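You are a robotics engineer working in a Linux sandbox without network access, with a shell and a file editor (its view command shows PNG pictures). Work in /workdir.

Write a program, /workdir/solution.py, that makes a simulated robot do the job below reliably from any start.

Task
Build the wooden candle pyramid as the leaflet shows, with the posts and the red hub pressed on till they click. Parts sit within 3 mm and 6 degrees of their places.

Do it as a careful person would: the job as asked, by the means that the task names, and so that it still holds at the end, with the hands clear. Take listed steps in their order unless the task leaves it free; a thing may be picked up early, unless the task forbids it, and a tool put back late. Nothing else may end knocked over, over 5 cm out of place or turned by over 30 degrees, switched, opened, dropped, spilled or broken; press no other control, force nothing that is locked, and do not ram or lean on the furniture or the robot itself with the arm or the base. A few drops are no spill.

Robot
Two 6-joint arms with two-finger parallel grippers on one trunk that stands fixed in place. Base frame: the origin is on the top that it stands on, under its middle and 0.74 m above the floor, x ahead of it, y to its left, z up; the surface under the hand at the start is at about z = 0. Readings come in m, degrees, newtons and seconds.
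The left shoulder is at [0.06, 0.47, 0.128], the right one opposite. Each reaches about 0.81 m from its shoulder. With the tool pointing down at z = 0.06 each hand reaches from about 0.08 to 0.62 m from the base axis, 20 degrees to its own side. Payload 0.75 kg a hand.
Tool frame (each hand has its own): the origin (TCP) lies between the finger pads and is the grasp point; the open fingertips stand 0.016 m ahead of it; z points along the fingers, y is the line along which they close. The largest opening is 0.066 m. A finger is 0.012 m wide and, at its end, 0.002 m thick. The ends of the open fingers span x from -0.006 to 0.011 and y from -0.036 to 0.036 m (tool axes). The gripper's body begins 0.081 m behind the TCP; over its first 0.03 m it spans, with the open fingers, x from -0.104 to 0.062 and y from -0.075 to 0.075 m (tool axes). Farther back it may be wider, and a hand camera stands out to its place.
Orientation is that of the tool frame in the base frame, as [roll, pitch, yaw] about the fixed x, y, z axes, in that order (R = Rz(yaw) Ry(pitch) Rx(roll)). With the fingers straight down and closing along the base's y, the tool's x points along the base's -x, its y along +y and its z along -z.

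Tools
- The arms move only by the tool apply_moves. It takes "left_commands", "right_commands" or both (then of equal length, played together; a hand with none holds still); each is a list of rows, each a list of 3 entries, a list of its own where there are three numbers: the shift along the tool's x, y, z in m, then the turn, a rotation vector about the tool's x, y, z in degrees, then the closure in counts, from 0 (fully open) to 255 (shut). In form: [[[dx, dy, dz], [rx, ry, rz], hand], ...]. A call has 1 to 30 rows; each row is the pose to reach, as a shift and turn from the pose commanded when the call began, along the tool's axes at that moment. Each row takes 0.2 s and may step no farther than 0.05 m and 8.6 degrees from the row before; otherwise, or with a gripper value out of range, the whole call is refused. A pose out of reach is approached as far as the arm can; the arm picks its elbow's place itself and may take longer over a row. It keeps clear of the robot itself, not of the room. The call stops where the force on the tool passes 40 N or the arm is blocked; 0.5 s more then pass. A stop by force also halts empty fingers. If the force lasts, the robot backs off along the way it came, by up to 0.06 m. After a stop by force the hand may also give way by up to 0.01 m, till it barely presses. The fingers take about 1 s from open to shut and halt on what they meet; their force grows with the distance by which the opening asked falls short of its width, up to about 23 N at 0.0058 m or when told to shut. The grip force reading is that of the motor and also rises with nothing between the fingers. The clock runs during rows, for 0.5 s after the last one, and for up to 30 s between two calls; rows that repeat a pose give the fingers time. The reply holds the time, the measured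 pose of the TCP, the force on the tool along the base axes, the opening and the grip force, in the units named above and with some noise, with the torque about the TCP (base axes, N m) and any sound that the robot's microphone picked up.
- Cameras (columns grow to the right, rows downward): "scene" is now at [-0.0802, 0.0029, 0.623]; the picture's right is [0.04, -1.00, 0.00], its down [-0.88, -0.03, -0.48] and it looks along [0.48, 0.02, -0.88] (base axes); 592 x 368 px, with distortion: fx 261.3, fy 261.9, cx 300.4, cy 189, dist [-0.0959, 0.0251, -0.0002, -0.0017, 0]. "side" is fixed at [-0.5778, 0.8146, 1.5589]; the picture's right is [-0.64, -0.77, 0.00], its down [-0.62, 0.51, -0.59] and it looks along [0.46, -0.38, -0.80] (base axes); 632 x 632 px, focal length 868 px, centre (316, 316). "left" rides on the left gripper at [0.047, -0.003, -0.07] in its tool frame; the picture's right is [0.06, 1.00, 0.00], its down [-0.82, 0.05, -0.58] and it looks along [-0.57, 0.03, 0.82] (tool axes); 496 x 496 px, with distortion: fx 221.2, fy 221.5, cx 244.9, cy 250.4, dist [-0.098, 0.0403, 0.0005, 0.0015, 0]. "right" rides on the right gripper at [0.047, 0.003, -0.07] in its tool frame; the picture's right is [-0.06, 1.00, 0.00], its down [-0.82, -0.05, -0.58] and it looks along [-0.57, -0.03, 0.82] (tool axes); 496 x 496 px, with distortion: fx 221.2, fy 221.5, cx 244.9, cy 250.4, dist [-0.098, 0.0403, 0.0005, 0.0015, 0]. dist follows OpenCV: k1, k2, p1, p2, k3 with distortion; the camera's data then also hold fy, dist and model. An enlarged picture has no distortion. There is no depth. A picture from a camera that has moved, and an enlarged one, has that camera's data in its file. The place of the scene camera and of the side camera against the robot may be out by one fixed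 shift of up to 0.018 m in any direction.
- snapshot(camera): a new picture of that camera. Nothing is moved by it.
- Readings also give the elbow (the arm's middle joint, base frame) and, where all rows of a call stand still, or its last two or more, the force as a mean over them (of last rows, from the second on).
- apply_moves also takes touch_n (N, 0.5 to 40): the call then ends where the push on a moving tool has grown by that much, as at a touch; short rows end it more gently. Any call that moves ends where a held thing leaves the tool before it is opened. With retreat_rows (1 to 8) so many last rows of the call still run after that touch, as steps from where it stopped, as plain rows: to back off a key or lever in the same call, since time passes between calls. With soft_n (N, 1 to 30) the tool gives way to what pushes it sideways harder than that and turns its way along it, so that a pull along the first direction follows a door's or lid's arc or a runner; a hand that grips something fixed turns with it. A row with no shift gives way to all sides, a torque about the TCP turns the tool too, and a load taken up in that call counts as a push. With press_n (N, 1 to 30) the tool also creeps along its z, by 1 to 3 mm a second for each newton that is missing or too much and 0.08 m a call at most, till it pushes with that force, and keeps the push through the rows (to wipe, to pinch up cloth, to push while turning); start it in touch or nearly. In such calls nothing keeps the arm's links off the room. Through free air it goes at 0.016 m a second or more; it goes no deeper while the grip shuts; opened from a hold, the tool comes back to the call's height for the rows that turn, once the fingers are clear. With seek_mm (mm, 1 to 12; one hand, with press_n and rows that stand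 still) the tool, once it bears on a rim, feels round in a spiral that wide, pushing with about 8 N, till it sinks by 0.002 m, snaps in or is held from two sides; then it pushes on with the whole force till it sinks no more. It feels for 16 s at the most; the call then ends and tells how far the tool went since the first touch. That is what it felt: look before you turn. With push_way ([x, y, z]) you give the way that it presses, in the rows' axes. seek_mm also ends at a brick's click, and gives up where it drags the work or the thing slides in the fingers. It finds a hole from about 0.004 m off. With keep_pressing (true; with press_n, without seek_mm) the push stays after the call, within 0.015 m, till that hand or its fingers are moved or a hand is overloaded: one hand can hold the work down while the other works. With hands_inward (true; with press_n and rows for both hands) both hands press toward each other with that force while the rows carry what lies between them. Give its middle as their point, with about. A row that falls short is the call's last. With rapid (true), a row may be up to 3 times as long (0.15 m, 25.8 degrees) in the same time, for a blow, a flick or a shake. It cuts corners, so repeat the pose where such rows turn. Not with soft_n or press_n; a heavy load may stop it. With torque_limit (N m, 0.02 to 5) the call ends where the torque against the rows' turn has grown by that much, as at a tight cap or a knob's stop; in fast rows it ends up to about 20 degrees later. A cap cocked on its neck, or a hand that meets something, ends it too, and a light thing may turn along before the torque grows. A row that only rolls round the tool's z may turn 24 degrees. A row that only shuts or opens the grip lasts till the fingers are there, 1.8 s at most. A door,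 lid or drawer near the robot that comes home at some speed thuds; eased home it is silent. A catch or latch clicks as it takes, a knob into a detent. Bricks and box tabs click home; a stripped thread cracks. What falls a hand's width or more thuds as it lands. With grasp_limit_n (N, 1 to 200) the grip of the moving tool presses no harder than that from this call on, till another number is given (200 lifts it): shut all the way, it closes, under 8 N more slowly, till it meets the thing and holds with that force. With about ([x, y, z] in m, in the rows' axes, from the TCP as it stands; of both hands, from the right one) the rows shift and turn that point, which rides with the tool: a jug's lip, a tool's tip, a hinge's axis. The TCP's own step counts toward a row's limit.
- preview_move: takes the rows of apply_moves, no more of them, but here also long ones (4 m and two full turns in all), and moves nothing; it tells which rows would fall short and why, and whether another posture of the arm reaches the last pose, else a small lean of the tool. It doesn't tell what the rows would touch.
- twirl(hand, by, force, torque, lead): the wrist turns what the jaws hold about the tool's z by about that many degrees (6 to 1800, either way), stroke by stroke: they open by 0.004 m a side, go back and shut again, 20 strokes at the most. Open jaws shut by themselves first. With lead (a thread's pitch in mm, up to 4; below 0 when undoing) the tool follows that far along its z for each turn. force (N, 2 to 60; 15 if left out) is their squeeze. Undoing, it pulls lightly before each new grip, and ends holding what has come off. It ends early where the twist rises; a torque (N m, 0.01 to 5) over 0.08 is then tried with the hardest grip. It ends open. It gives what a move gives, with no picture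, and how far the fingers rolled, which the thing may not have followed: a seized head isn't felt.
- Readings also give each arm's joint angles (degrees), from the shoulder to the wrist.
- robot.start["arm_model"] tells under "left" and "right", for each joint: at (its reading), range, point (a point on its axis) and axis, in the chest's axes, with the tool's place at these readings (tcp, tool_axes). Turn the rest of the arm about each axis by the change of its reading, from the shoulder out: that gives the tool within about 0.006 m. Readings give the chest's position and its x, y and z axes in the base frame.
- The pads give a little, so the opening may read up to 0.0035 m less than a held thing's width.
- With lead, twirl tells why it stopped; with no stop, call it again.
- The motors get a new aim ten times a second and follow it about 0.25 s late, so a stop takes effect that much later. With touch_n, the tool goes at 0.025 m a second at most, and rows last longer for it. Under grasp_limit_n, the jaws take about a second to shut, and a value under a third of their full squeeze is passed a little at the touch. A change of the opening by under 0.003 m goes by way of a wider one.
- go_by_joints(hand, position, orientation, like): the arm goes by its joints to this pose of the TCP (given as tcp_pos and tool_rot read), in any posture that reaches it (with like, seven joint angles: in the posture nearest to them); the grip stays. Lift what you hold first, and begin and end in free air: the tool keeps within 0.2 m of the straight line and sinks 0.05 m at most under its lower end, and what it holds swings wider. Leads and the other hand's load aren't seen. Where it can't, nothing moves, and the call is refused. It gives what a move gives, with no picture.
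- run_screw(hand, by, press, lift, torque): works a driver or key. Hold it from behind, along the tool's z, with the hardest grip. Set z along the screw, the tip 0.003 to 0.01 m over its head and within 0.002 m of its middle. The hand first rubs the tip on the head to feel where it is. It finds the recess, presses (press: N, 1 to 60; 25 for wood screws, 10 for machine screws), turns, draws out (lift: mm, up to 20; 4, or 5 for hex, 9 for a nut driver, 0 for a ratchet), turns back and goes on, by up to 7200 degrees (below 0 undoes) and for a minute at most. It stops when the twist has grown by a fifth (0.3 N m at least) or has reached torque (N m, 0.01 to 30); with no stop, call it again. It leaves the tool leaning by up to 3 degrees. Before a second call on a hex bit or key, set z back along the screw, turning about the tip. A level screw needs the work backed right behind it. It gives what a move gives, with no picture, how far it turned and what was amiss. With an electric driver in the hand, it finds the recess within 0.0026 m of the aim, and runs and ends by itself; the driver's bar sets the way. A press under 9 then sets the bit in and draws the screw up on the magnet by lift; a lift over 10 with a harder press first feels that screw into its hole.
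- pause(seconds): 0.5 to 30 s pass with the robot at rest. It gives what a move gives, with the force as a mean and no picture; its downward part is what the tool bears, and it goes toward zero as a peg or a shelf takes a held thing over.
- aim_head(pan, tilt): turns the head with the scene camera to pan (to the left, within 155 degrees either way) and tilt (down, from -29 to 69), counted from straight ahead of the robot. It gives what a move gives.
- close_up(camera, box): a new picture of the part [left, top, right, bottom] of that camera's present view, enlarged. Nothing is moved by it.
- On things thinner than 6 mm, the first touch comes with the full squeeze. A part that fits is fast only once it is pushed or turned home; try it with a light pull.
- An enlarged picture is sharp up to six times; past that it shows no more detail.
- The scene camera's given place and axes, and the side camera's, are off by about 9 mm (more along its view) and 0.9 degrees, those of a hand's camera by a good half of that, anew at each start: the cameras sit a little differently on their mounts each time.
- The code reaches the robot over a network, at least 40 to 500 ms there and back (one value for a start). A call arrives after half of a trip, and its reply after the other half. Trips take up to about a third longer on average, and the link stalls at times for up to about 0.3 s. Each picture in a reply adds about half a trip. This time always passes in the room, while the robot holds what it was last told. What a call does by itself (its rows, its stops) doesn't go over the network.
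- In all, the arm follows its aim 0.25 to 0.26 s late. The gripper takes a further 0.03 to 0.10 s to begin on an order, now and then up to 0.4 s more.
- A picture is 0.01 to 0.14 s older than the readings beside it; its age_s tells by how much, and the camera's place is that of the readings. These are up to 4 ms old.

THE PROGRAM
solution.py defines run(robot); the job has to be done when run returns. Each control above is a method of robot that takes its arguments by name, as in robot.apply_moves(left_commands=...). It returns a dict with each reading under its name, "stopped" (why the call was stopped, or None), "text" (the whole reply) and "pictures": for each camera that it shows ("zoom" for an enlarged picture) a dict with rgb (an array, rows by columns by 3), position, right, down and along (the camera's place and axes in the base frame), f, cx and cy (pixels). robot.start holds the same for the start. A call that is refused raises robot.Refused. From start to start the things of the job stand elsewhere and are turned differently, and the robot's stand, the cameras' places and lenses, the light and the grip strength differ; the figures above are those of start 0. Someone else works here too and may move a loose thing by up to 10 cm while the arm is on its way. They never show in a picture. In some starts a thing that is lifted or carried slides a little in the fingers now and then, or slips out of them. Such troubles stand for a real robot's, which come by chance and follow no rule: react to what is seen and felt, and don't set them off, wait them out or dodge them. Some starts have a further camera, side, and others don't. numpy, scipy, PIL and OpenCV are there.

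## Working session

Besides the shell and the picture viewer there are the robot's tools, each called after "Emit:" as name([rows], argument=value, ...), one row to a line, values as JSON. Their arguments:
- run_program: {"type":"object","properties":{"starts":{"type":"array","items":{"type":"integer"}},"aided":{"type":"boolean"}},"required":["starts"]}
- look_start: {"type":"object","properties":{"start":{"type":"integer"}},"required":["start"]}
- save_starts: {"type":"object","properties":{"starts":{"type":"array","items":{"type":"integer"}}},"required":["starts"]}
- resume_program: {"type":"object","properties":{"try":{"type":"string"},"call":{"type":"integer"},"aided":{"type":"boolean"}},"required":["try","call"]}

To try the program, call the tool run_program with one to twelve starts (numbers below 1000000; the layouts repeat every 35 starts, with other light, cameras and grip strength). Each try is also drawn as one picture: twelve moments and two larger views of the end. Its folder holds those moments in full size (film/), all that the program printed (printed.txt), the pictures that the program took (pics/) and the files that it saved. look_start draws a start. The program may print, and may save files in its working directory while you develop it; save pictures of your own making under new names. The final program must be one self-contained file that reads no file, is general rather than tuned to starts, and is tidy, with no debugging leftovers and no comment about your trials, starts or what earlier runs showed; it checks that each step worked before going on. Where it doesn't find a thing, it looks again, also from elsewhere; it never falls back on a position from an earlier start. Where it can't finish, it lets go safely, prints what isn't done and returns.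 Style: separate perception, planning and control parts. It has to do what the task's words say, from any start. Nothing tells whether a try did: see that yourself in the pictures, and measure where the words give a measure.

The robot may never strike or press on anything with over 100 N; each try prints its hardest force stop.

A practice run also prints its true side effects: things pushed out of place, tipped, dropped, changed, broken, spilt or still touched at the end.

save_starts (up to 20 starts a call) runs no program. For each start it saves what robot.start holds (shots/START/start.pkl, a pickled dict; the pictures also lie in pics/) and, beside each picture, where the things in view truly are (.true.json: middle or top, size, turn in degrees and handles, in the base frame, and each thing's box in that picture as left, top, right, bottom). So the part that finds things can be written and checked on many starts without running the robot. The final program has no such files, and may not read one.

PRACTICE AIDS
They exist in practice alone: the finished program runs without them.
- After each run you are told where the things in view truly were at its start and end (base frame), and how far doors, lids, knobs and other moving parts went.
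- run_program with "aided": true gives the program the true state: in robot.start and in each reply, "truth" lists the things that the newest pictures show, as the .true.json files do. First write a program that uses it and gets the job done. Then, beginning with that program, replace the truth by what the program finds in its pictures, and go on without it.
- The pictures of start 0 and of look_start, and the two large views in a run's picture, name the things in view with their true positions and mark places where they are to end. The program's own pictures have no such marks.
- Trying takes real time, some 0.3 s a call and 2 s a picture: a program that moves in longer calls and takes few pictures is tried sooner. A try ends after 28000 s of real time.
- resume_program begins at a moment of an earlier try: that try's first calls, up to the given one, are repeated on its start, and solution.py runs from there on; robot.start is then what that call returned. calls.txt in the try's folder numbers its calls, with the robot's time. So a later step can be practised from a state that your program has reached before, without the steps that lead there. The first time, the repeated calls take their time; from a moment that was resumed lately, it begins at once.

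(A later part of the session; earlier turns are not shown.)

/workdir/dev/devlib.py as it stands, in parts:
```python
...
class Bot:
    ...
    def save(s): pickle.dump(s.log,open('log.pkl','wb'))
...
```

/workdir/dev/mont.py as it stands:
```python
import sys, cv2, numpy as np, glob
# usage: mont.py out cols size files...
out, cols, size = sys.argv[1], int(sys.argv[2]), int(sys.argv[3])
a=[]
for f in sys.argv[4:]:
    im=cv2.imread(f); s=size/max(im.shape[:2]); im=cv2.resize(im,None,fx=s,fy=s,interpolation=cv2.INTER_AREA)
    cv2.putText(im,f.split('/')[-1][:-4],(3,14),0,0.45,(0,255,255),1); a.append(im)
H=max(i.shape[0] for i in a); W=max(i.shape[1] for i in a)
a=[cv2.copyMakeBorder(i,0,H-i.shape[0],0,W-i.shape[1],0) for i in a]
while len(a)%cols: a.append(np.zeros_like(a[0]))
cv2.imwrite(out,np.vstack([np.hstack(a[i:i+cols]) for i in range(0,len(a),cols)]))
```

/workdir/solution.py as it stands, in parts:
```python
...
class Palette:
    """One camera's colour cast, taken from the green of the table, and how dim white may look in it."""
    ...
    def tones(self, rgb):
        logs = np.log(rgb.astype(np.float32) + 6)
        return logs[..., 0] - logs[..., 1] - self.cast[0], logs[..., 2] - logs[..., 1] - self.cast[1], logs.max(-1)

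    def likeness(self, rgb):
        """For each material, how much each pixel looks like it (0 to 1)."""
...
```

```bash
cd /workdir && ls runs/049_start70024/pics | head -80; head -40 runs/049_start70024/calls.txt | cut -c1-160; cat src/h_survey.py src/d_vision.py
```

```text
000_left.json
000_left.png
000_right.json
000_right.png
000_scene.json
000_scene.png
000_side.json
000_side.png
007_zoom.json
007_zoom.png
008_zoom.json
008_zoom.png
009_zoom.json
009_zoom.png
010_zoom.json
010_zoom.png
011_zoom.json
011_zoom.png
012_zoom.json
012_zoom.png
013_zoom.json
013_zoom.png
014_zoom.json
014_zoom.png
017_zoom.json
017_zoom.png
018_zoom.json
018_zoom.png
019_zoom.json
019_zoom.png
020_zoom.json
020_zoom.png
021_zoom.json
021_zoom.png
022_zoom.json
022_zoom.png
023_zoom.json
023_zoom.png
026_zoom.json
026_zoom.png
027_zoom.json
027_zoom.png
028_zoom.json
028_zoom.png
029_zoom.json
029_zoom.png
030_zoom.json
030_zoom.png
031_zoom.json
031_zoom.png
032_zoom.json
032_zoom.png
043_zoom.json
043_zoom.png
044_zoom.json
044_zoom.png
045_zoom.json
045_zoom.png
046_zoom.json
046_zoom.png
047_zoom.json
047_zoom.png
048_zoom.json
048_zoom.png
049_zoom.json
049_zoom.png
050_zoom.json
050_zoom.png
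053_zoom.json
053_zoom.png
054_zoom.json
054_zoom.png
055_zoom.json
055_zoom.png
056_zoom.json
056_zoom.png
057_zoom.json
057_zoom.png
058_zoom.json
058_zoom.png
1 0.8 s go_by_joints
2 3.2 s apply_moves
3 4.0 s go_by_joints
4 5.9 s apply_moves
5 7.0 s aim_head
6 7.1 s close_up
7 7.4 s close_up
8 8.5 s close_up
9 8.7 s close_up
10 8.9 s close_up
11 9.1 s close_up
12 9.3 s close_up
13 9.5 s close_up
14 11.2 s aim_head
15 11.2 s close_up
16 12.9 s close_up
17 13.1 s close_up
18 13.3 s close_up
19 14.1 s close_up
20 14.7 s close_up
21 14.9 s close_up
22 16.9 s aim_head
23 17.0 s close_up
24 17.8 s close_up
25 18.0 s close_up
26 18.2 s close_up
27 18.4 s close_up
28 18.7 s close_up
29 19.0 s close_up
30 20.6 s aim_head
31 22.2 s apply_moves
32 24.0 s apply_moves
33 25.6 s apply_moves
34 27.2 s apply_moves
35 29.0 s apply_moves
36 30.8 s apply_moves
37 31.9 s aim_head
38 31.9 s close_up
39 32.1 s close_up
40 33.0 s close_up


# ======================================================================================
# Perception: finding things whose places are not known
# ======================================================================================

def stencil(kind, frame):
    """Points on the thing as the camera would see it, their materials, a ring round it, and its heart."""
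    middle, radius = kind.solid.bounds()
    middle, span = carry(frame, middle), np.linspace(-1.15, 1.15, 39) * radius
    rays = unit(middle + grid(span, span, [0]) @ turn_between(Z, middle).T)
    far, material = (layer.reshape(39, 39) for layer in cast_all([(kind.solid, frame)], rays)[:2])
    gap, nearest = ndimage.distance_transform_edt(~np.isfinite(far), return_indices=True)
    points = rays.reshape(39, 39, 3) * far[tuple(nearest)][..., None]
    low = carry(inverse(frame), points)[..., 2] < 100
    depth = ndimage.distance_transform_edt(low & (material == kind.colour))
    heart = points.reshape(-1, 3)[(depth - np.linalg.norm(points - middle, axis=2) / radius).argmax()]
    inside, ring = low & (gap == 0), low & (gap > 1) & (gap < 2.3)
    thin = inside.sum() // 70 + 1
    return points[inside][::thin], material[inside][::thin], points[ring][::ring.sum() // 50 + 1], heart


class Search:
    """Matches the things' colours with those parts of a view that nothing known explains."""

    LEAST = 0.5
    LOOKALIKES = {GRIPPER: slice(None), BROWN: slice(None), PAPER: slice(None), BLACK: [BLACK, WHITE]}

    def __init__(self, view, eye, others):
        self.view, self.eye = view, eye
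        self.stride = max(1, round(3 * view.focal / eye[2, 3] * -eye[2, 2]))
        self.looks = view.looks[:, ::self.stride, ::self.stride]
        self.rays = view.rays(grid(*(np.arange(count) * self.stride for count in self.looks.shape[1:]))[:, ::-1])
        self.taken = np.zeros(self.looks.shape, bool)
        self.taken[:] = (self.rays @ eye[2, :3] > -0.2).reshape(self.looks.shape[1:])
        for solid, frame in others:
            self.explain(solid, frame)

    def explain(self, solid, frame):
        material = cast_all([(solid, frame)], self.rays)[1].reshape(self.looks.shape[1:])
        for stuff in set(np.unique(material)) - {TABLE}:
            self.taken[self.LOOKALIKES.get(stuff, stuff)] |= cv2.dilate(np.uint8(material == stuff), np.ones((5, 5))) > 0

    def sample(self, layers, material, points):
        pixels = self.view.project(points)
        column, row = np.moveaxis(np.rint(pixels / self.stride).astype(int), -1, 0)
        return layers[material, row.clip(0, layers.shape[1] - 1), column.clip(0, layers.shape[2] - 1)]

    def slide(self, rays, point):
        """The level shifts, in the camera's frame, that bring the point onto each ray."""
        up = self.eye[2, :3]
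        return rays * ((point @ up) / (rays @ up))[:, None] - point

    def placings(self, kind, rest):
        """Frames in this rest and every heading near each patch of the thing's colour, with the rays to that patch."""
        step, below = int(kind.solid.bounds()[1] / 100) + 1, inverse(self.eye)[:3, 3]
        seeds = np.zeros(self.looks.shape[1:], bool)
        seeds[::step, ::step] = True
        seeds = self.rays[(seeds & (self.looks[kind.colour] > 0.6) & ~self.taken[kind.colour]).ravel()]
        spots = carry(self.eye, below + self.slide(seeds, below))[:, :2]
        cells = np.unique(spots // max(0.35 * self.eye[2, 3], 60), axis=0, return_inverse=True)[1].ravel()
        for cell, yaw in itertools.product(np.unique(cells), kind.yaws(rest)):
            frame = spin(yaw) @ rest
            middle = carry(frame, kind.solid.bounds()[0])[:2]
            yield shift(*(spots[cells == cell].mean(0) - middle)) @ frame, seeds[cells == cell]

    def matches(self, kind, placings):
        """The frames at which the colours agree, each with its points in the camera's frame; the best first."""
        fresh = self.looks * ~self.taken
        shown = np.maximum(np.maximum(fresh, fresh[kind.colour]), np.float32(0.45) * self.taken.any(0))
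        radius, inward, found = kind.solid.bounds()[1], inverse(self.eye), []
        for frame, seeds in placings:
            inside, material, ring, heart = stencil(kind, inward @ frame)
            shifts = np.zeros((1, 3)) if seeds is None else self.slide(seeds, heart)
            scores = self.sample(shown, material, inside + shifts[:, None]).mean(1)
            shifts, scores = shifts[scores > self.LEAST], scores[scores > self.LEAST]
            scores = scores - self.sample(fresh, kind.colour, ring + shifts[:, None]).mean(1)
            while len(scores) and scores.max() > self.LEAST:
                best = shifts[scores.argmax()]
                found.append((scores.max(), moved(frame, self.eye[:3, :3] @ best), inside + best))
                scores = np.where(np.linalg.norm(shifts - best, axis=1) > 0.7 * radius, scores, 0)
        return [match[1:] for match in sorted(found, key=FIRST, reverse=True)]

    def candidates(self, kind, rests, seats):
        """For each likely place, the rival frames of the thing there. Its rests take turns in proposing places."""
        middle, radius = kind.solid.bounds()
        marks = middle + radius * np.array([0 * Z, Z, X * (kind.period >= 180)])
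        lists = [self.matches(kind, self.placings(kind, rest)) for rest in rests]
        lists[0][:0] = self.matches(kind, [(seat, None) for seat in seats])
        tried = []

        def is_new(frame):
            return all(np.abs(carry(frame - other, marks)).max() > 15 for other in tried)

        for frame, inside in filter(None, itertools.chain(*itertools.zip_longest(*lists))):
            free = self.sample(self.looks[kind.colour, None] * ~self.taken[kind.colour], 0, inside).mean() > 0.25
            if free and is_new(frame):
                tried.append(frame)
                rivals = [next((other for other, _ in matches if norm(carry(other - frame, middle)) < 0.6 * radius), frame)
                          for matches in lists]
                rivals = list(filter(is_new, rivals))
                tried += rivals
                yield [frame] + rivals


class Survey:
    """Finds the table and everything on it."""

    ON_TABLE = (300, 300, 0.1, 0.05, 0.05, 8)
    ASKEW = (300, 300, 2, 5, 5, 10)
    LEANING = (2, 2, 2, 6, 6, 0)

    def __init__(self, rig, scene, eyes):
        self.rig, self.belief, self.scene, self.eyes = rig, rig.belief, scene, eyes

    def overview(self, camera):
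        return self.eyes.take(camera, [0, 0, *map(int, camera.size)])

    def map_table(self, view):
        """Takes the table's edges from its green top, and tells walls from a neighbouring table."""
        eye = self.rig.head.world()
        green = ndimage.binary_opening(cv2.GaussianBlur(view.looks[TABLE], (0, 0), 1) > 0.6, iterations=2)
        labels = ndimage.label(green)[0]
        rays = view.rays(np.argwhere(labels == np.bincount(labels[green]).argmax())[:, ::-1]) @ eye[:3, :3].T
        points = eye[:3, 3] - rays * eye[2, 3] / rays[:, 2:]
        low, high = points.min(0), points.max(0)
        walled = []
        for turn in (0, 90, 180, 270):
            beyond = (low + high) / 2 + heading(turn) * ((high - low) / 2 + 50)
            beyond = carry(inverse(eye), beyond + np.outer(range(-100, 300, 10), abs(heading(turn + 90))))
            walled.append(turn != 180 and view.like(WOOD, view.project(beyond)).mean() < 0.4)
        self.scene.table, self.scene.room = (low, high), [(make_room(low, high, walled), np.eye(4))]

    def tiles(self, camera):
        """Enlarged pictures that together cover the camera's view."""
        for corner in grid((0.3, 0, 0.6), (0.15, 0.4)):
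            yield self.eyes.take(camera, [int(side) for side in np.r_[corner, corner + 0.4] * np.tile(camera.size, 2)])

    def search(self, camera, view):
        """Looks for all lost things in this view; when few are left, also for fallen ones."""
        fallen = len(self.scene.lost()) < 6
        search = Search(view, camera.world(), self.eyes.others(camera))
        for kind in dict.fromkeys(thing.kind for thing in self.scene.lost()):
            wanted = [thing for thing in self.scene.lost() if thing.kind is kind]
            rests = kind.rests if fallen else kind.rests[:1]
            seats = [rack.world() @ seat for rack in self.scene.all(RACK) for seat in RACK_SEATS if kind is VANE]
            search.eye, misses = camera.world(), 0
            for rivals in search.candidates(kind, rests, seats):
                if not self.scene.is_on_table(carry(rivals[0], kind.solid.bounds()[0])):
                    continue
                if self.confirm(camera, wanted[0], [frame for rival in rivals for frame in self.borne(camera, kind, rival)]):
                    for member in self.scene.family(wanted.pop(0)):
                        search.explain(member.kind.solid, inverse(camera.world()) @ member.world())
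                else:
                    misses += 1
                if not wanted or misses > 1 + len(rests) + len(wanted):
                    break

    def search_seats(self, camera):
        """Looks whether lost parts are in fact in their seats."""
        for thing in self.scene.lost():
            seats = [seat for seat in self.scene.free(thing.kind) if seat.parent in self.scene.pyramid()]
            if seats:
                view = self.eyes.frame(camera, [seats[0].parent, self.suppose(camera, thing, seats[0].world())])
                if thing.kind in RIDERS:
                    self.scene.right_rotor()
                    self.eyes.measure_turning(camera, view, seats[0].parent)
                for seat in seats:
                    likely = self.presence(camera, view, self.suppose(camera, thing, seat.world()), 0) > 0.4
                    if likely and self.confirm(camera, thing, [seat.world()]):
                        break

    def borne(self, camera, kind, frame):
        """Where on the line of sight to this frame the thing may lie: on the table, or on something flat."""
        if kind in STAYERS or kind.lowest(frame) > 2:
            return [frame]
        floors = [(thing.kind.solid, inverse(thing.world())) for thing in self.scene.things
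                  if thing.kind in (BASE, RACK) or thing is self.scene.seats[0].part]
        sight, frames = camera.world()[:3, 3] - carry(frame, kind.solid.bounds()[0]), []
        for height in (0, PLATE_TOP, RACK_TOP, WASHER_TOP + DISC_TOP):
            raised = moved(frame, sight * height / sight[2])
            foot = carry(raised, kind.solid.bounds()[0]) * (1, 1, 0) + Z * height
            sunk = np.any([solid.distance(carry(inward @ raised, kind.cloud)) < -3 for solid, inward in floors], axis=0)
            held = height == 0 or any(abs(solid.distance(carry(inward, [foot]))[0]) < 2 for solid, inward in floors)
            frames += [raised] * int(held and sunk.mean() < 0.2)
        return frames or [frame]

    def suppose(self, camera, thing, frame):
        """Believes the thing to be on the line of sight to this frame, and at its height."""
        if thing.kind is BASE:
            frame = pose(rot(Z * yaw_of(thing.frame)), frame[:3, 3])
        standing = tilt_of(frame) < 1 and frame[2, 3] < 1 and thing.kind is not LEAFLET
        thing.put(None, frame, self.ON_TABLE if standing else self.ASKEW)
        seen = self.belief.between(camera, thing)[0]
        ray = unit(inverse(seen)[:3, 3] - thing.kind.solid.bounds()[0])
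        self.belief.learn(camera, thing, seen, np.pad((np.eye(3) - np.outer(ray, ray)) / 4 ** 2, (0, 3)))
        return thing

    def confirm(self, camera, thing, rivals):
        """Takes a closer look at a place, and keeps the best of the rival frames if its edges are there."""
        thing.slack = None if thing.kind in STAYERS or len(self.scene.lost()) > 3 else (self.LEANING, None)
        view = self.eyes.frame(camera, [self.suppose(camera, thing, rivals[0])])
        self.scene.found.add(thing)
        if len(rivals) > 1:
            merits = [self.eyes.fit(camera, view, self.suppose(camera, thing, frame)).merit() for frame in rivals]
            self.suppose(camera, thing, rivals[np.argmax(merits)])
        turning = thing.kind in (BASE, TURNTABLE, HUB) and tilt_of(thing.frame) < 5
        fit = (self.eyes.measure_turning if turning else self.eyes.measure)(camera, view, thing)
        if fit and fit.count > 40:
            self.scene.settle(thing, (1, 1, 1, 1, 1, 2))
        else:
            self.scene.forget(thing)
        return thing in self.scene.found

    def sweep(self, camera, view):
        """Searches the camera's whole view, then piece by piece; tells whether all is found."""
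        for piece in itertools.chain([view], self.tiles(camera)):
            self.search(camera, piece)
            if not self.scene.lost():
                return True
        return False

    def presence(self, camera, view, thing, if_hidden=1):
        """How much the thing's place looks like it (0 to 1), where it would stand out."""
        points, materials = stencil(thing.kind, inverse(camera.world()) @ thing.world())[:2]
        far, behind = cast_all(self.eyes.others(camera, thing), unit(points))[:2]
        pixels = view.project(points)
        shown = view.holds(pixels) & (far > np.linalg.norm(points, axis=1) - 1)
        telling = shown & (behind != materials)
        like = np.maximum(view.like(materials, pixels), view.like(thing.kind.colour, pixels) * (behind != thing.kind.colour))
        return like[telling].mean() if shown.mean() > 0.4 and telling.mean() > 0.15 else if_hidden

    def doubts(self):
        """The things, in no hand, that seem to have left their places. Under the crossbar, the snowmen don't show well."""
        head, loads = self.rig.head, [hand.load for hand in self.rig.hands.values()]
        view, unseen = self.overview(head), (LEAFLET, SNOWMAN) if self.scene.one(CROSSBAR).parent else (LEAFLET,)
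        return [thing for thing in self.scene.things
                if thing not in loads and thing.kind not in unseen and self.presence(head, view, thing) < 0.25]

    def recheck(self, things):
        """Measures the base and these things with the head, and forgets those that are not there."""
        for thing in dict.fromkeys(self.scene.all(BASE) + things):
            if self.scene.known(thing) and not self.eyes.look(self.rig.head, thing):
                self.scene.forget(thing)


# ======================================================================================
# Perception: pictures, and fitting a solid's outline to them
# ======================================================================================

def ramp(value, width):
    return 0.5 + 0.5 * np.tanh(value / (2 * width))


class Palette:
    """One camera's colour cast, taken from the green of the table, and how dim white may look in it."""

    def __init__(self, rgb, dimmest):
        self.cast, self.dimmest = np.array([-0.17, -0.2], np.float32), dimmest
        for _ in range(3):
            red, blue, light = self.tones(rgb[::3, ::3])
            green = (red < 0.09) & (np.abs(blue) < 0.14) & (light > 3.8)
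            if green.mean() > 0.03:
                self.cast += [np.median(red[green]), np.median(blue[green])]

    def tones(self, rgb):
        logs = np.log(rgb.astype(np.float32) + 6)
        return logs[..., 0] - logs[..., 1] - self.cast[0], logs[..., 2] - logs[..., 1] - self.cast[1], logs.max(-1)

    def likeness(self, rgb):
        """For each material, how much each pixel looks like it (0 to 1)."""
        rgb = cv2.GaussianBlur(rgb, (0, 0), 0.6)
        red, blue, light = self.tones(rgb)
        glare, burnt = ramp(light - 5.5, 0.02), ramp(rgb[..., 1] - np.float32(240), 4)
        grey = ramp(red - 0.1, 0.02) * ramp(0.38 - red, 0.03) * ramp(blue + 0.07, 0.03)
        pit = ramp(cv2.morphologyEx(light, cv2.MORPH_BLACKHAT, np.ones((41, 41))) - 0.55, 0.06)
        looks = np.empty((11,) + red.shape, np.float32)
        looks[TABLE] = ramp(0.12 - red, 0.02) * ramp(blue + 0.25, 0.04) * (1 - glare)
        looks[WOOD] = (ramp(red - 0.23 + 0.15 * glare + 0.3 * burnt, 0.03) * ramp(0.72 - red, 0.04)
                       * ramp(0.02 + 0.15 * burnt - blue, 0.03) * ramp(blue + 0.62, 0.05))
        looks[RED] = ramp(red - 0.63, 0.05) * ramp(blue + 0.25, 0.05)
        looks[WHITE] = looks[PAPER] = np.maximum(grey, glare * ramp(blue + 0.07, 0.03)) * ramp(light - self.dimmest, 0.1)
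        looks[BLACK] = looks[GRIPPER] = ramp(4.35 - light, 0.1) * ramp(0.5 - red, 0.05) * ramp(red - 0.07, 0.03)
        looks[BRASS] = ramp(red - 0.05, 0.05) * ramp(-0.5 - blue + 0.3 * glare, 0.06)
        looks[STEEL] = ramp(red - 0.04, 0.03) * ramp(0.4 - red, 0.03) * ramp(blue + 0.15, 0.04)
        looks[HOLE] = np.max([ramp(4.1 - light, 0.1), pit, 0.4 * looks[RED]], axis=0)
        looks[BROWN] = ramp(red - 0.4, 0.03) * ramp(0.72 - red, 0.04) * ramp(blue + 0.24, 0.03)
        return looks


class View:
    """An undistorted picture. Points are given in the camera's frame."""

    def __init__(self, picture, palette):
        self.focal, self.centre = picture['f'], np.array([picture['cx'], picture['cy']])
        self.rgb = picture['rgb']
        if 'dist' in picture:
            lens = np.array([[self.focal, 0, self.centre[0]], [0, picture['fy'], self.centre[1]], [0, 0, 1]])
            plain = np.array([[self.focal, 0, self.centre[0]], [0, self.focal, self.centre[1]], [0, 0, 1]])
            self.rgb = cv2.undistort(self.rgb, lens, np.array(picture['dist']), None, plain)
        self.size = np.array(self.rgb.shape[1::-1])
        self.colour = cv2.cvtColor(self.rgb.astype(np.float32) / 255, cv2.COLOR_RGB2Lab)
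        self.looks = palette.likeness(self.rgb)

    def project(self, points):
        return points[..., :2] / np.maximum(points[..., 2:], 1e-3) * self.focal + self.centre

    def rays(self, pixels):
        return unit(np.c_[(pixels - self.centre) / self.focal, np.ones(len(pixels))])

    def holds(self, pixels, margin=3):
        return ((pixels >= margin) & (pixels < self.size - 1 - margin)).all(-1)

    def like(self, material, pixels):
        column, row = np.moveaxis(np.clip(np.rint(pixels), 0, self.size - 1).astype(int), -1, 0)
        return self.looks[material, row, column]


def cast_all(bodies, rays):
    """Distance, material, normal and index of the first of the (solid, frame) pairs on each ray."""
    count = len(rays)
    far, material, normal, which = np.full(count, np.inf), np.full(count, TABLE), np.zeros((count, 3)), np.full(count, -1)
    for index, (solid, frame) in enumerate(bodies):
        middle, radius = solid.bounds()
        middle = carry(frame, middle)
        near = np.flatnonzero(middle @ middle - np.maximum(rays @ middle, 0) ** 2 < radius ** 2)
        if len(near):
            reach, stuff, facing = solid.cast(inverse(frame)[:3, 3], rays[near] @ frame[:3, :3])
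            first = reach < far[near]
            near = near[first]
            far[near], material[near], normal[near], which[near] = reach[first], stuff[first], facing[first], index
    return far, material, normal, which


class Outline:
    """Points on the visible edges of a solid in one view, with the material on either side."""

    def __init__(self, view, solid, frame, others=(), count=260):
        self.view = view
        eye = inverse(frame)[:3, 3]
        scale = norm(carry(frame, solid.bounds()[0])) / view.focal
        points, tangents = solid.contours(eye, max(2.5 * scale, solid.bounds()[1] / 45))
        keep = view.holds(view.project(carry(frame, points)))
        points, tangents = points[keep], tangents[keep]
        keep = solid.cast(eye, unit(points - eye))[0] > np.linalg.norm(points - eye, axis=1) - 0.6
        points, tangents = points[keep], tangents[keep]
        seen = carry(frame, points)
        pixels = view.project(seen)
        along = unit(view.project(carry(frame, points + 0.1 * tangents)) - pixels)
        normals = np.c_[-along[:, 1], along[:, 0]]
        bodies = [(solid, frame), *others]
        back, front = (cast_all(bodies, view.rays(pixels + side * normals)) for side in (-0.8, 0.8))
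        distance = np.linalg.norm(seen, axis=1)
        hidden = np.zeros(len(points), bool)
        for side in (-3, 3) if len(others) else ():
            far, material = cast_all(others, view.rays(pixels + side * normals))[:2]
            hidden |= (far < distance - 1.5) | ((material == GRIPPER) & (far < distance + 12))
        with np.errstate(invalid='ignore'):
            step = np.abs(back[0] - front[0]) > 5
        crease = (back[2] * front[2]).sum(1) < 0.45
        shows = (back[1] != front[1]) | ((step | crease) & (back[1] != GRIPPER))
        keep = np.flatnonzero(shows & ~hidden & ((back[3] == 0) | (front[3] == 0)))
        keep = keep[np.linspace(0, len(keep) - 1, min(count, len(keep))).astype(int)]
        self.points, self.pixels, self.normals = points[keep], pixels[keep], normals[keep]
        self.sides = np.c_[back[1][keep], front[1][keep]]
        self.own = np.c_[back[3][keep] == 0, front[3][keep] == 0]
        self.plain = self.sides[:, 0] == self.sides[:, 1]
        self.frame, self.scale = frame, scale

    def search(self, reach, choices=4):
        """Finds the likeliest picture edges across each point."""
        view, steps = self.view, np.arange(-reach - 3, reach + 4)
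        line = self.pixels[:, None] + self.normals[:, None] * steps[:, None]
        along = np.c_[self.normals[:, 1], -self.normals[:, 0]][:, None]
        colour = sum(cv2.remap(view.colour, (line + along * aside).astype(np.float32), None, cv2.INTER_LINEAR,
                               borderMode=cv2.BORDER_REPLICATE) for aside in (-1.5, 0, 1.5)) / 3
        slope = np.linalg.norm((colour[:, 2:] - colour[:, :-2]) * (0.6, 1, 1), axis=2)
        before, peak, after = slope[:, 1:-3], slope[:, 2:-2], slope[:, 3:-1]
        offset = steps[3:-3] + np.clip(0.5 * (before - after) / np.minimum(before - 2 * peak + after, -1e-6), -0.5, 0.5)
        score = ((peak >= before) & (peak > after) & (peak > 1.2)) * peak / (peak + 4)
        length = 2 * reach + 1
        for side, starts in enumerate(((0, 1, 2), (4, 5, 6))):
            mine, theirs = (view.like(self.sides[:, k, None], line) for k in (side, 1 - side))
            near = np.max([mine[:, k:k + length] for k in starts], axis=0)
            alien = 1 - np.min([theirs[:, k:k + length] for k in starts], axis=0)
            score = score * np.where(self.own[:, side, None], 0.1 + 0.9 * near, 0.15 + 0.85 * np.maximum(near, 0.6 * alien))
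        lighter = colour[:, 5:-1, 0] - colour[:, 1:-5, 0]
        gloomy = np.isin(self.sides, (HOLE, BLACK, GRIPPER)).astype(int)
        score = score * np.where(lighter * (gloomy[:, :1] - gloomy[:, 1:]) < 0, 0.2, 1)
        score = score * np.where(self.plain, 0.5, 1)[:, None]
        best = np.argsort(-score / (1 + (offset / reach) ** 2), axis=1)[:, :choices]
        self.offsets, self.scores = np.take_along_axis(offset, best, 1), np.take_along_axis(score, best, 1)
        return self

    def misses(self, frame, blur):
        """Each point's distance from its best edge, that edge's score, and how a step moves the point."""
        seen = carry(frame, self.points)
        gaps = self.offsets - ((self.view.project(seen) - self.pixels) * self.normals).sum(1)[:, None]
        best = (self.scores / (1 + (gaps / blur) ** 2)).argmax(1)[:, None]
        gain = self.view.focal / seen[:, 2:]
        push = (gain * np.c_[self.normals, -(self.normals * seen[:, :2]).sum(1) / seen[:, 2]]) @ frame[:3, :3]
        return (np.take_along_axis(gaps, best, 1)[:, 0], np.take_along_axis(self.scores, best, 1)[:, 0],
                np.c_[push, np.radians(np.cross(self.points, push))])

    def scan(self, offsets, width):
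        """How well the colours on both sides of the outline agree with each shift (camera frame)."""
        use = np.flatnonzero(~self.plain)
        use = use[::max(1, len(use) // 70)]
        if len(use) < 6:
            return np.zeros(len(offsets))
        pixels = self.view.project(carry(self.frame, self.points[use]) + offsets[:, None])
        agree = 1
        for side, sign in enumerate((-1, 1)):
            probe = pixels + sign * width * self.normals[use]
            mine, theirs = (self.view.like(self.sides[use, k], probe) for k in (side, 1 - side))
            agree = agree * np.where(self.own[use, side], mine, np.maximum(mine, 0.6 * (1 - theirs)))
        return (agree * self.view.holds(pixels)).mean(1)


class Fit:
    """A solid's frame in the camera, refined on its edges from a start and a Gaussian prior."""

    ROUNDS = ((12, (8, 5, 3)), (6, (3, 2, 1.5)), (3, (1.2, 0.9, 0.9)))

    def __init__(self, sights, prior, spread, start=None, rounds=ROUNDS):
        self.frame = prior if start is None else start
        self.support, self.count, self.surprise = 0.0, 0, 0.0
        stiffness = np.linalg.inv(spread)
        for reach, blurs in rounds:
            outlines = [Outline(view, solid, self.frame, others) for view, solid, others in sights]
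            self.outlines = outlines = [line.search(reach) for line in outlines if len(line.points) >= 8]
            if not outlines:
                self.support = 0.0
                return
            for blur in blurs:
                gap, score, slopes = map(np.concatenate, zip(*(line.misses(self.frame, blur) for line in outlines)))
                weight = score / (1 + (gap / blur) ** 2) ** 2 * min(1, 30 / len(gap))
                self.information, pull = slopes.T @ (slopes * weight[:, None]), slopes.T @ (weight * gap)
                step = np.linalg.solve(self.information + stiffness, pull + stiffness @ difference(self.frame, prior))
                self.frame, self.pull = nudge(self.frame, step), pull - self.information @ step
        worth = np.where(np.concatenate([line.plain for line in outlines]), 0.3, 1)
        found = np.minimum(score / worth.clip(0.5) / 0.35, 1) / (1 + (gap / 1.3) ** 4)
        self.support, self.count = float(found @ worth / worth.sum()), float(worth.sum())
        step = difference(prior, self.frame)
        self.surprise = float(np.sqrt(step @ stiffness @ step))

    def merit(self):
        return self.support * self.count / (self.count + 10) - 0.002 * self.surprise ** 2

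    def trusted(self):
        return self.support > 0.5 and self.count >= 14 and self.surprise < 7

    def beats(self, other):
        """Whether it is clearly the better fit, and not just because less of its outline shows."""
        explains = self.support * self.count > (other.support + 0.05) * other.count or not other.trusted()
        return self.trusted() and explains and self.support > other.support + 0.1
```

View /workdir/runs/049_start70024/film.png

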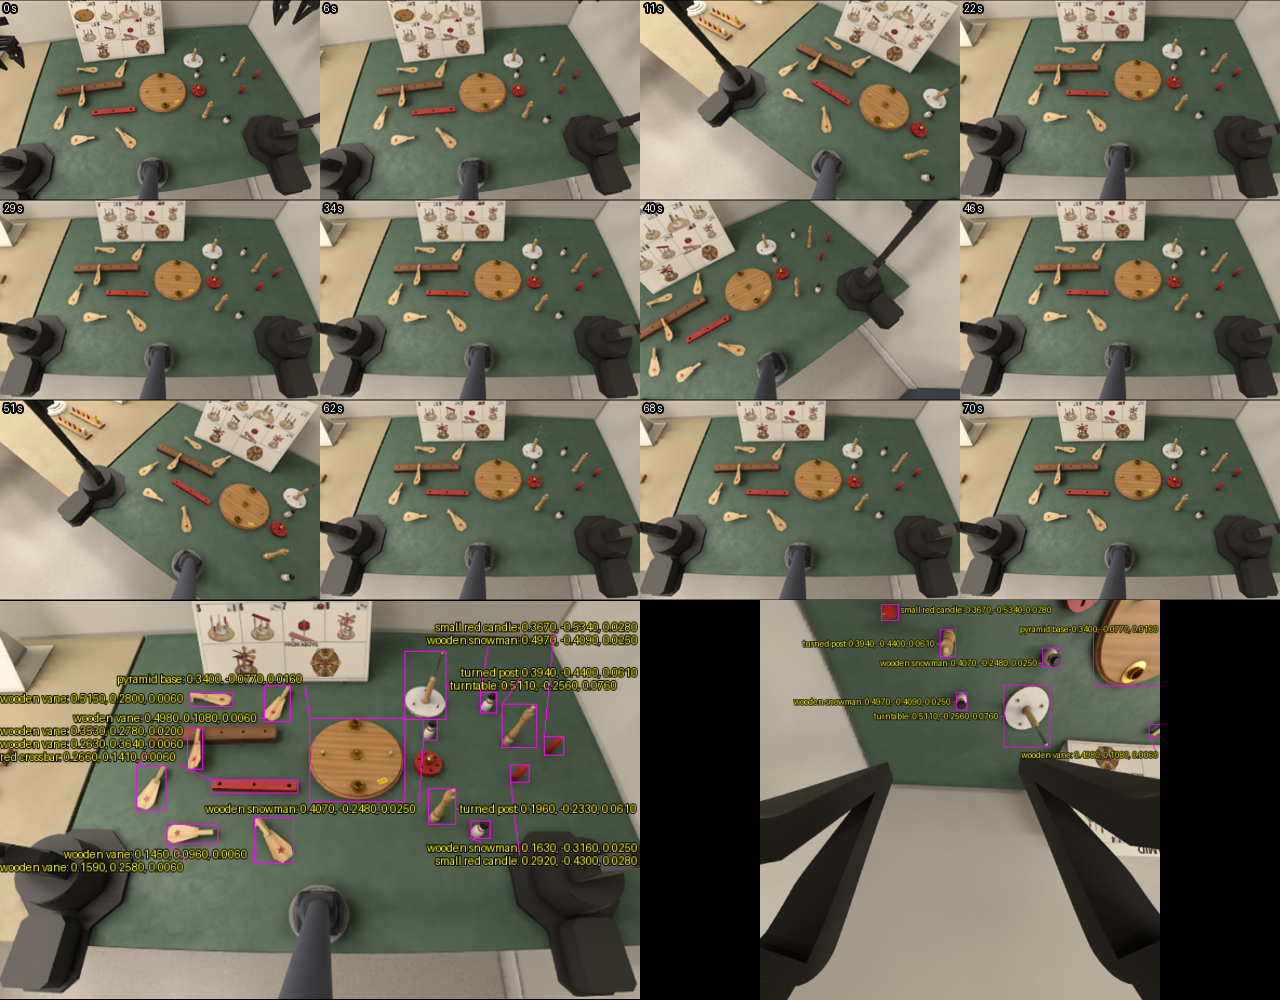

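```bash
cd /workdir && export OMP_NUM_THREADS=1 && cat > /tmp/p.py <<'E'
import sys, json, numpy as np, cv2
sys.path.insert(0,'/workdir')
import solution as S
from PIL import Image
d='runs/049_start70024/pics/'
rgb=np.array(Image.open(d+'000_scene.png').convert('RGB'))
p=S.Palette(rgb,4.2); print(p.cast)
for n in ('left','right'):
    print(S.Palette(np.array(Image.open(d+f'000_{n}.png').convert('RGB')),3.5).cast)
z=np.array(Image.open(d+'007_zoom.png').convert('RGB'))
print(z[250,200], z[150,330], z[10,500], [t[250,200] for t in p.tones(z)])
l=p.likeness(z)
out=np.vstack([np.hstack([rgb,z]), np.hstack([np.dstack([l[S.TABLE]]*3)*255, np.dstack([l[S.WOOD]]*3)*255])]).astype(np.uint8)
Image.fromarray(out).save('/tmp/o.png')
E
python /tmp/p.py; rm -rf __pycache__
```

```text
[-0.17 -0.2 ]
[-0.17946815 -0.22986221]
[-0.16196918 -0.23090553]
[122 120  89] [185 117  63] [167 136 107] [np.float32(0.1857485), np.float32(-0.0824049), np.float32(4.8520303)]Traceback (most recent call last):
  File "/tmp/p.py", line 13, in <module>
    out=np.vstack([np.hstack([rgb,z]), np.hstack([np.dstack([l[S.TABLE]]*3)*255, np.dstack([l[S.WOOD]]*3)*255])]).astype(np.uint8)
                   ~~~~~~~~~^^^^^^^^^
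    return _nx.concatenate(arrs, 1, dtype=dtype, casting=casting)
           ~~~~~~~~~~~~~~~^^^^^^^^^^^^^^^^^^^^^^^^^^^^^^^^^^^^^^^
ValueError: all the input array dimensions except for the concatenation axis must match exactly, but along dimension 0, the array at index 0 has size 368 and the array at index 1 has size 373
```

View /tmp/o.png

```text
The path /tmp/o.png does not exist. Please provide a valid path.
```

```bash
cd /workdir && export OMP_NUM_THREADS=1 && python dev/mont.py /tmp/o.png 2 600 runs/049_start70024/pics/000_scene.png runs/049_start70024/pics/007_zoom.png runs/049_start70024/pics/000_left.png runs/049_start70024/pics/000_right.png; cat > /tmp/p.py <<'E'
import sys, json, glob, numpy as np, cv2
sys.path.insert(0,'/workdir')
import solution as S
from PIL import Image
rows=[]
seen=set()
for d in sorted(glob.glob('runs/*/pics')+glob.glob('shots/*/pics')):
    key=d.split('start')[-1].split('/')[0] if 'runs' in d else d.split('/')[1]
    if key in seen: continue
    try:
        r=[S.Palette(np.array(Image.open(d+f'/000_{n}.png').convert('RGB')),3.5).cast for n in ('scene','left','right')]
    except Exception as e: continue
    seen.add(key); rows.append((key,d,np.array(r)))
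a=np.array([r[2] for r in rows]); print(len(rows))
np.set_printoptions(precision=3,suppress=True)
print(a.mean(0),a.std(0),a.min(0),a.max(0),sep='\n')
for c in range(3):
  for k in (0,1):
    o=np.argsort(a[:,c,k]); print(c,k,[(rows[i][0],round(float(a[i,c,k]),2)) for i in list(o[:4])+list(o[-4:])])
E
python /tmp/p.py; rm -rf __pycache__; df -h /workdir | tail -1
```

```text
155
[[-0.184 -0.202]
 [-0.165 -0.184]
 [-0.181 -0.199]]
[[0.029 0.023]
 [0.029 0.025]
 [0.032 0.026]]
[[-0.271 -0.258]
 [-0.271 -0.248]
 [-0.261 -0.283]]
[[-0.072 -0.151]
 [-0.092 -0.116]
 [-0.073 -0.14 ]]
0 0 [('7020', -0.27), ('35014', -0.27), ('35010', -0.26), ('83', -0.23), ('35028', -0.12), ('35016', -0.11), ('28', -0.1), ('8', -0.07)]
0 1 [('28', -0.26), ('8', -0.26), ('35028', -0.25), ('35003', -0.25), ('143', -0.16), ('58', -0.15), ('55', -0.15), ('35010', -0.15)]
1 0 [('7000', -0.27), ('35010', -0.26), ('7013', -0.24), ('7003', -0.23), ('70021', -0.11), ('35025', -0.11), ('35022', -0.1), ('114', -0.09)]
1 1 [('21', -0.25), ('35027', -0.24), ('35025', -0.24), ('114', -0.24), ('143', -0.14), ('33', -0.14), ('35008', -0.13), ('7000', -0.12)]
2 0 [('34', -0.26), ('35007', -0.25), ('151', -0.24), ('35004', -0.24), ('32', -0.09), ('35002', -0.09), ('29', -0.08), ('46', -0.07)]
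2 1 [('46', -0.28), ('5', -0.26), ('72', -0.26), ('29', -0.25), ('70033', -0.15), ('20', -0.15), ('34', -0.15), ('35018', -0.14)]
/dev/vda        252G   13G   69G  16% /
```

View /tmp/o.png

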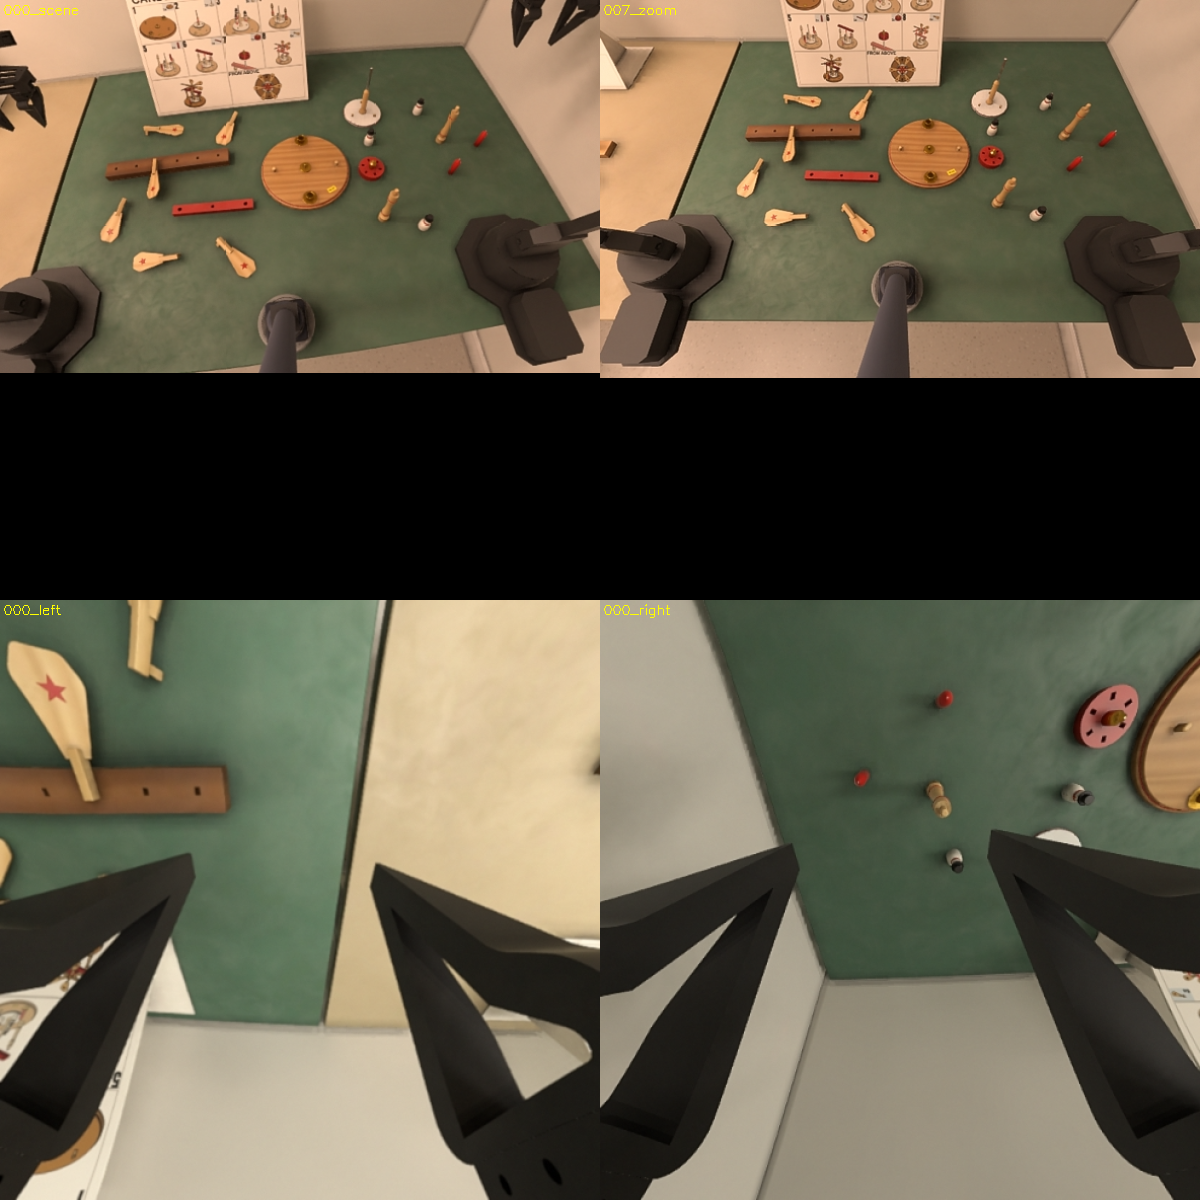

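Emit:
save_starts(starts=[70024,500000,500001,500002,500003,500004,500005,500006,500007,500008,500009,500010,500011,500012,500013,500014,500015,500016,500017,500018])

```text
shots/70024: start.pkl, pics/000_scene.true.json, pics/000_right.true.json, pics/000_left.true.json, pics/000_side.true.json
shots/500000: start.pkl, pics/000_scene.true.json, pics/000_right.true.json, pics/000_left.true.json, pics/000_side.true.json
shots/500001: start.pkl, pics/000_scene.true.json, pics/000_right.true.json, pics/000_left.true.json, pics/000_side.true.json
shots/500002: start.pkl, pics/000_scene.true.json, pics/000_right.true.json, pics/000_left.true.json, pics/000_side.true.json
shots/500003: start.pkl, pics/000_scene.true.json, pics/000_right.true.json, pics/000_left.true.json, pics/000_side.true.json
shots/500004: start.pkl, pics/000_scene.true.json, pics/000_right.true.json, pics/000_left.true.json, pics/000_side.true.json
shots/500005: start.pkl, pics/000_scene.true.json, pics/000_right.true.json, pics/000_left.true.json, pics/000_side.true.json
shots/500006: start.pkl, pics/000_scene.true.json, pics/000_right.true.json, pics/000_left.true.json, pics/000_side.true.json
shots/500007: start.pkl, pics/000_scene.true.json, pics/000_right.true.json, pics/000_left.true.json, pics/000_side.true.json
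shots/500008: start.pkl, pics/000_scene.true.json, pics/000_right.true.json, pics/000_left.true.json, pics/000_side.true.json
shots/500009: start.pkl, pics/000_scene.true.json, pics/000_right.true.json, pics/000_left.true.json, pics/000_side.true.json
shots/500010: start.pkl, pics/000_scene.true.json, pics/000_right.true.json, pics/000_left.true.json, pics/000_side.true.json
shots/500011: start.pkl, pics/000_scene.true.json, pics/000_right.true.json, pics/000_left.true.json, pics/000_side.true.json
shots/500012: start.pkl, pics/000_scene.true.json, pics/000_right.true.json, pics/000_left.true.json, pics/000_side.true.json
shots/500013: start.pkl, pics/000_scene.true.json, pics/000_right.true.json, pics/000_left.true.json, pics/000_side.true.json
shots/500014: start.pkl, pics/000_scene.true.json, pics/000_right.true.json, pics/000_left.true.json, pics/000_side.true.json
shots/500015: start.pkl, pics/000_scene.true.json, pics/000_right.true.json, pics/000_left.true.json, pics/000_side.true.json
shots/500016: start.pkl, pics/000_scene.true.json, pics/000_right.true.json, pics/000_left.true.json, pics/000_side.true.json
shots/500017: start.pkl, pics/000_scene.true.json, pics/000_right.true.json, pics/000_left.true.json, pics/000_side.true.json
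shots/500018: start.pkl, pics/000_scene.true.json, pics/000_right.true.json, pics/000_left.true.json, pics/000_side.true.json
```

```bash
cd /workdir; ls shots | wc -l; ls dev; sed -n 1,60p dev/dry.py; grep -n "Palette\|palette" src/*.py
```

```text
92
__pycache__
aim2.py
aim3.py
aim4.py
aimfit.py
basefits.pkl
bot2.py
cal.py
calall.sh
colors0.py
devlib.py
dry.py
e_prev1.py
e_prev2.py
e_prev3.py
ent.py
ent2.py
ent2b.py
ent3.py
exp.py
f.sh
fake.py
fall.py
fit_base.pkl
fit_base2.pkl
fit_base3.pkl
fit_candle.pkl
fit_hub.pkl
fit_post.pkl
fit_snow.pkl
fit_tt.pkl
fit_vane.pkl
fit_vane2.pkl
foot.py
leaf.pkl
lib.py
lu.py
models0.py
mont.py
mounts.pkl
names.py
ovs.py
plot.py
refind.py
s_full1.py
scat.py
slid.py
stats.py
sub.py
survey_all.sh
t1.py
t10.py
t11.py
t12.py
t2.py
t3.py
t4.py
t5.py
t6.py
t7.py
t8.py
t9.py
trace.py
turn1.py
two.py
u1.py
u2.py
u3.py
u4.py
u5.py
u6.py
u7.py
u8.py
u9.py
v1.py
v145.py
v2.py
v3.py
v4.py
vbar.py
w1.py
w2.py
w3.py
w4.py
w5.py
w6.py
w7.py
w8.py
w9.py
x1.py
x2.py
x3.py
x4.py
x5.py
y1.py
y2.py
y3.py
y4.py
y5.py
y6.py
y7.py
z1.py
z2.py
z3.py
z4.py
"""planner dry run: python dev/dry.py [drop] N..."""
exec(open('/workdir/dev/lib.py').read()); exec(open('/workdir/dev/fake.py').read())
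def world(i):
    r=FakeRobot(i); rig=Rig(r); scene=Scene(rig); F=pickle.load(open(f'/workdir/data/found{i}.pkl','rb'))
    b=[t for t in truth_of(i) if t['name']=='pyramid base'][0]; d=(np.array(b['centre'])*1000-[f for n,f in F if n=='base'][0][:3,3])*(1,1,0)
    for n,f in F[:-1]:
        t=[t for t in scene.lost() if t.kind.name==n][0]; t.put(None,moved(f,d),np.zeros(6)); scene.found.add(t)
    low,high=F[-1][1]; scene.table=(low+d,high+d); scene.room=[(make_room(low+d,high+d,(1,0,0,1)),np.eye(4))]
    return rig,scene
def goto(P,h,T,out,margin=14):
    q=T if T.shape==(6,) else h.kinematics.solve(T,False); t=time.time(); w=P.roadway(h).route(h.joints(),q,margin); RT[0]+=time.time()-t
    if w is None: out.append('**NOROUTE**'); return False
    h.arm.joints=q; return True
def gap(rig,h,g): rig.reading[h.name+'_finger_gap']=g/1000
RT=[0]
def drop(scene,kind,rng):
    part=scene.loose(kind)[rng.integers(len(scene.loose(kind)))]; p=part.world()[:3,3]*(1,1,0); b=scene.one(BASE).world()[:3,3]
    for _ in range(200):
        k=rng.integers(1,len(kind.rests)); f=shift(*(p+(b-p)*rng.uniform(0,.6)+np.r_[rng.normal(0,35,2),0]))@spin(rng.uniform(0,360))@kind.landed(kind.rests[k])
        if scene.clearance(kind,f,part,*scene.hands.values())>0: part.put(None,f,np.zeros(6)); return f'[{kind.name} r{k}]'
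def dry(i,seed=None,setup=None):
    rig,scene=world(i); P=Planner(scene); out=[]; t0=time.time(); RT[0]=0; rng=np.random.default_rng(seed); dropped=set(); stalls=0
    for h in rig.hands.values(): h.arm.joints=h.parking
    if setup: only=setup(scene,rng,out); dropped=set(KINDS)
    for h in rig.hands.values() if seed is None else ():
        for turn in (45,0,-45):
            T=P.outlook(h,scene.one(BASE).world()[:3,3],turn)
            goto(P,h,T,out,25) if T is not None else out.append('**NOLOOK**')
        goto(P,h,h.parking,out)
    n=0
    while scene.free() and n<(12 if setup else 50) and not (setup and not scene.free(only)):
        n+=1; kind=scene.free()[0].kind
        if seed is not None and kind not in dropped: dropped.add(kind); out.append(drop(scene,kind,rng))
        P.leeway=1.5*stalls; m=P.next_move(kind)
        if m is None:
            stalls+=1; out.append('stall')
            if stalls<4: continue
            out.append(f'**{kind.name} NONE**'+str([(t.world()[:3,3].round(),round(yaw_of(t.world())),kind.leans(t.world()).argmin()) for t in scene.loose(kind)])); stalls=0
            if seed is None or setup: break
            seat=scene.free()[0]; seat.clicked=True; part=scene.loose(kind)[0]; part.put(None,seat.world(),np.zeros(6)); scene.settle(part,np.zeros(6)); continue
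        h=m.hand; stalls=0
        for o in rig.hands.values():
            if o is not h and o.arm.joints is not o.parking: goto(P,o,o.parking,out)
        gap(rig,h,min(h.gap,m.grip.gap)); T=m.part.world()@m.hold; tag='@'; seat=None
        if not goto(P,h,T@shift(z=-45),out): P.taboos[h].append(T); continue
        if m.part.parent is None:
            h.arm.joints=h.kinematics.solve(moved(T,Z*35)); h.load=m.part.put(h,inverse(m.hold),np.zeros(6)); gap(rig,h,{VANE:8,SNOWMAN:21.5,CROSSBAR:21.5 if abs(m.hold[1,1])>.5 else 11}.get(kind,13))
            for _ in range(4):
                place=None if m.grip.spare else P.seat_for(h); tag=''
                if place: seat,F=place; seat.clicked=True; rise=rim_height(kind)+27
                else: F=P.spot_for(h,m.spot); rise=35; tag='>'
                if goto(P,h,moved(F,Z*rise)@m.hold,out): break
                P.taboos[h].append(F@m.hold); m=m._replace(spot=None)
            T=F@m.hold; g=P.held_grip(h,bool(place)).gap
            if not place and kind.leans(F).min()>3:
                l=min(HANDLING[kind].landings,key=lambda l: abs(tilt_of(l.attitude)-tilt_of(F))); c=carry(F,kind.solid.bounds()[0])*(1,1,0)
                F=shift(*c)@spin(bearing(F[:3,0]))@kind.landed(kind.rests[l.rest]); tag+='t'
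            if not place: tag+=str(kind.leans(F).argmin())
            m.part.put(None,F,np.zeros(6)); seat=scene.settle(m.part,np.zeros(6)); h.load=None; gap(rig,h,g)
        if tag=='@' or seat and kind is VANE:
src/d_vision.py:11:class Palette:
src/d_vision.py:50:    def __init__(self, picture, palette):
src/d_vision.py:59:        self.looks = palette.likeness(self.rgb)
src/g_eyes.py:15:        self.name, self.palette = name, Palette(picture['rgb'], 3.5 if name in SIDES else 4.2)
src/g_eyes.py:45:        return View(picture, camera.palette)
```

Emit:
save_starts(starts=[1000,1001,1002,1003,1004,1005,1006,1007,1008,1009,1010,1011,1012,1013,1014,1015,1016,1017,1018,1019])

```text
shots/1000: start.pkl, pics/000_scene.true.json, pics/000_right.true.json, pics/000_left.true.json, pics/000_side.true.json
shots/1001: start.pkl, pics/000_scene.true.json, pics/000_right.true.json, pics/000_left.true.json, pics/000_side.true.json
shots/1002: start.pkl, pics/000_scene.true.json, pics/000_right.true.json, pics/000_left.true.json, pics/000_side.true.json
shots/1003: start.pkl, pics/000_scene.true.json, pics/000_right.true.json, pics/000_left.true.json, pics/000_side.true.json
shots/1004: start.pkl, pics/000_scene.true.json, pics/000_right.true.json, pics/000_left.true.json, pics/000_side.true.json
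shots/1005: start.pkl, pics/000_scene.true.json, pics/000_right.true.json, pics/000_left.true.json, pics/000_side.true.json
shots/1006: start.pkl, pics/000_scene.true.json, pics/000_right.true.json, pics/000_left.true.json, pics/000_side.true.json
shots/1007: start.pkl, pics/000_scene.true.json, pics/000_right.true.json, pics/000_left.true.json, pics/000_side.true.json
shots/1008: start.pkl, pics/000_scene.true.json, pics/000_right.true.json, pics/000_left.true.json, pics/000_side.true.json
shots/1009: start.pkl, pics/000_scene.true.json, pics/000_right.true.json, pics/000_left.true.json, pics/000_side.true.json
shots/1010: start.pkl, pics/000_scene.true.json, pics/000_right.true.json, pics/000_left.true.json, pics/000_side.true.json
shots/1011: start.pkl, pics/000_scene.true.json, pics/000_right.true.json, pics/000_left.true.json, pics/000_side.true.json
shots/1012: start.pkl, pics/000_scene.true.json, pics/000_right.true.json, pics/000_left.true.json, pics/000_side.true.json
shots/1013: start.pkl, pics/000_scene.true.json, pics/000_right.true.json, pics/000_left.true.json, pics/000_side.true.json
shots/1014: start.pkl, pics/000_scene.true.json, pics/000_right.true.json, pics/000_left.true.json, pics/000_side.true.json
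shots/1015: start.pkl, pics/000_scene.true.json, pics/000_right.true.json, pics/000_left.true.json, pics/000_side.true.json
shots/1016: start.pkl, pics/000_scene.true.json, pics/000_right.true.json, pics/000_left.true.json, pics/000_side.true.json
shots/1017: start.pkl, pics/000_scene.true.json, pics/000_right.true.json, pics/000_left.true.json, pics/000_side.true.json
shots/1018: start.pkl, pics/000_scene.true.json, pics/000_right.true.json, pics/000_left.true.json, pics/000_side.true.json
shots/1019: start.pkl, pics/000_scene.true.json, pics/000_right.true.json, pics/000_left.true.json, pics/000_side.true.json
```

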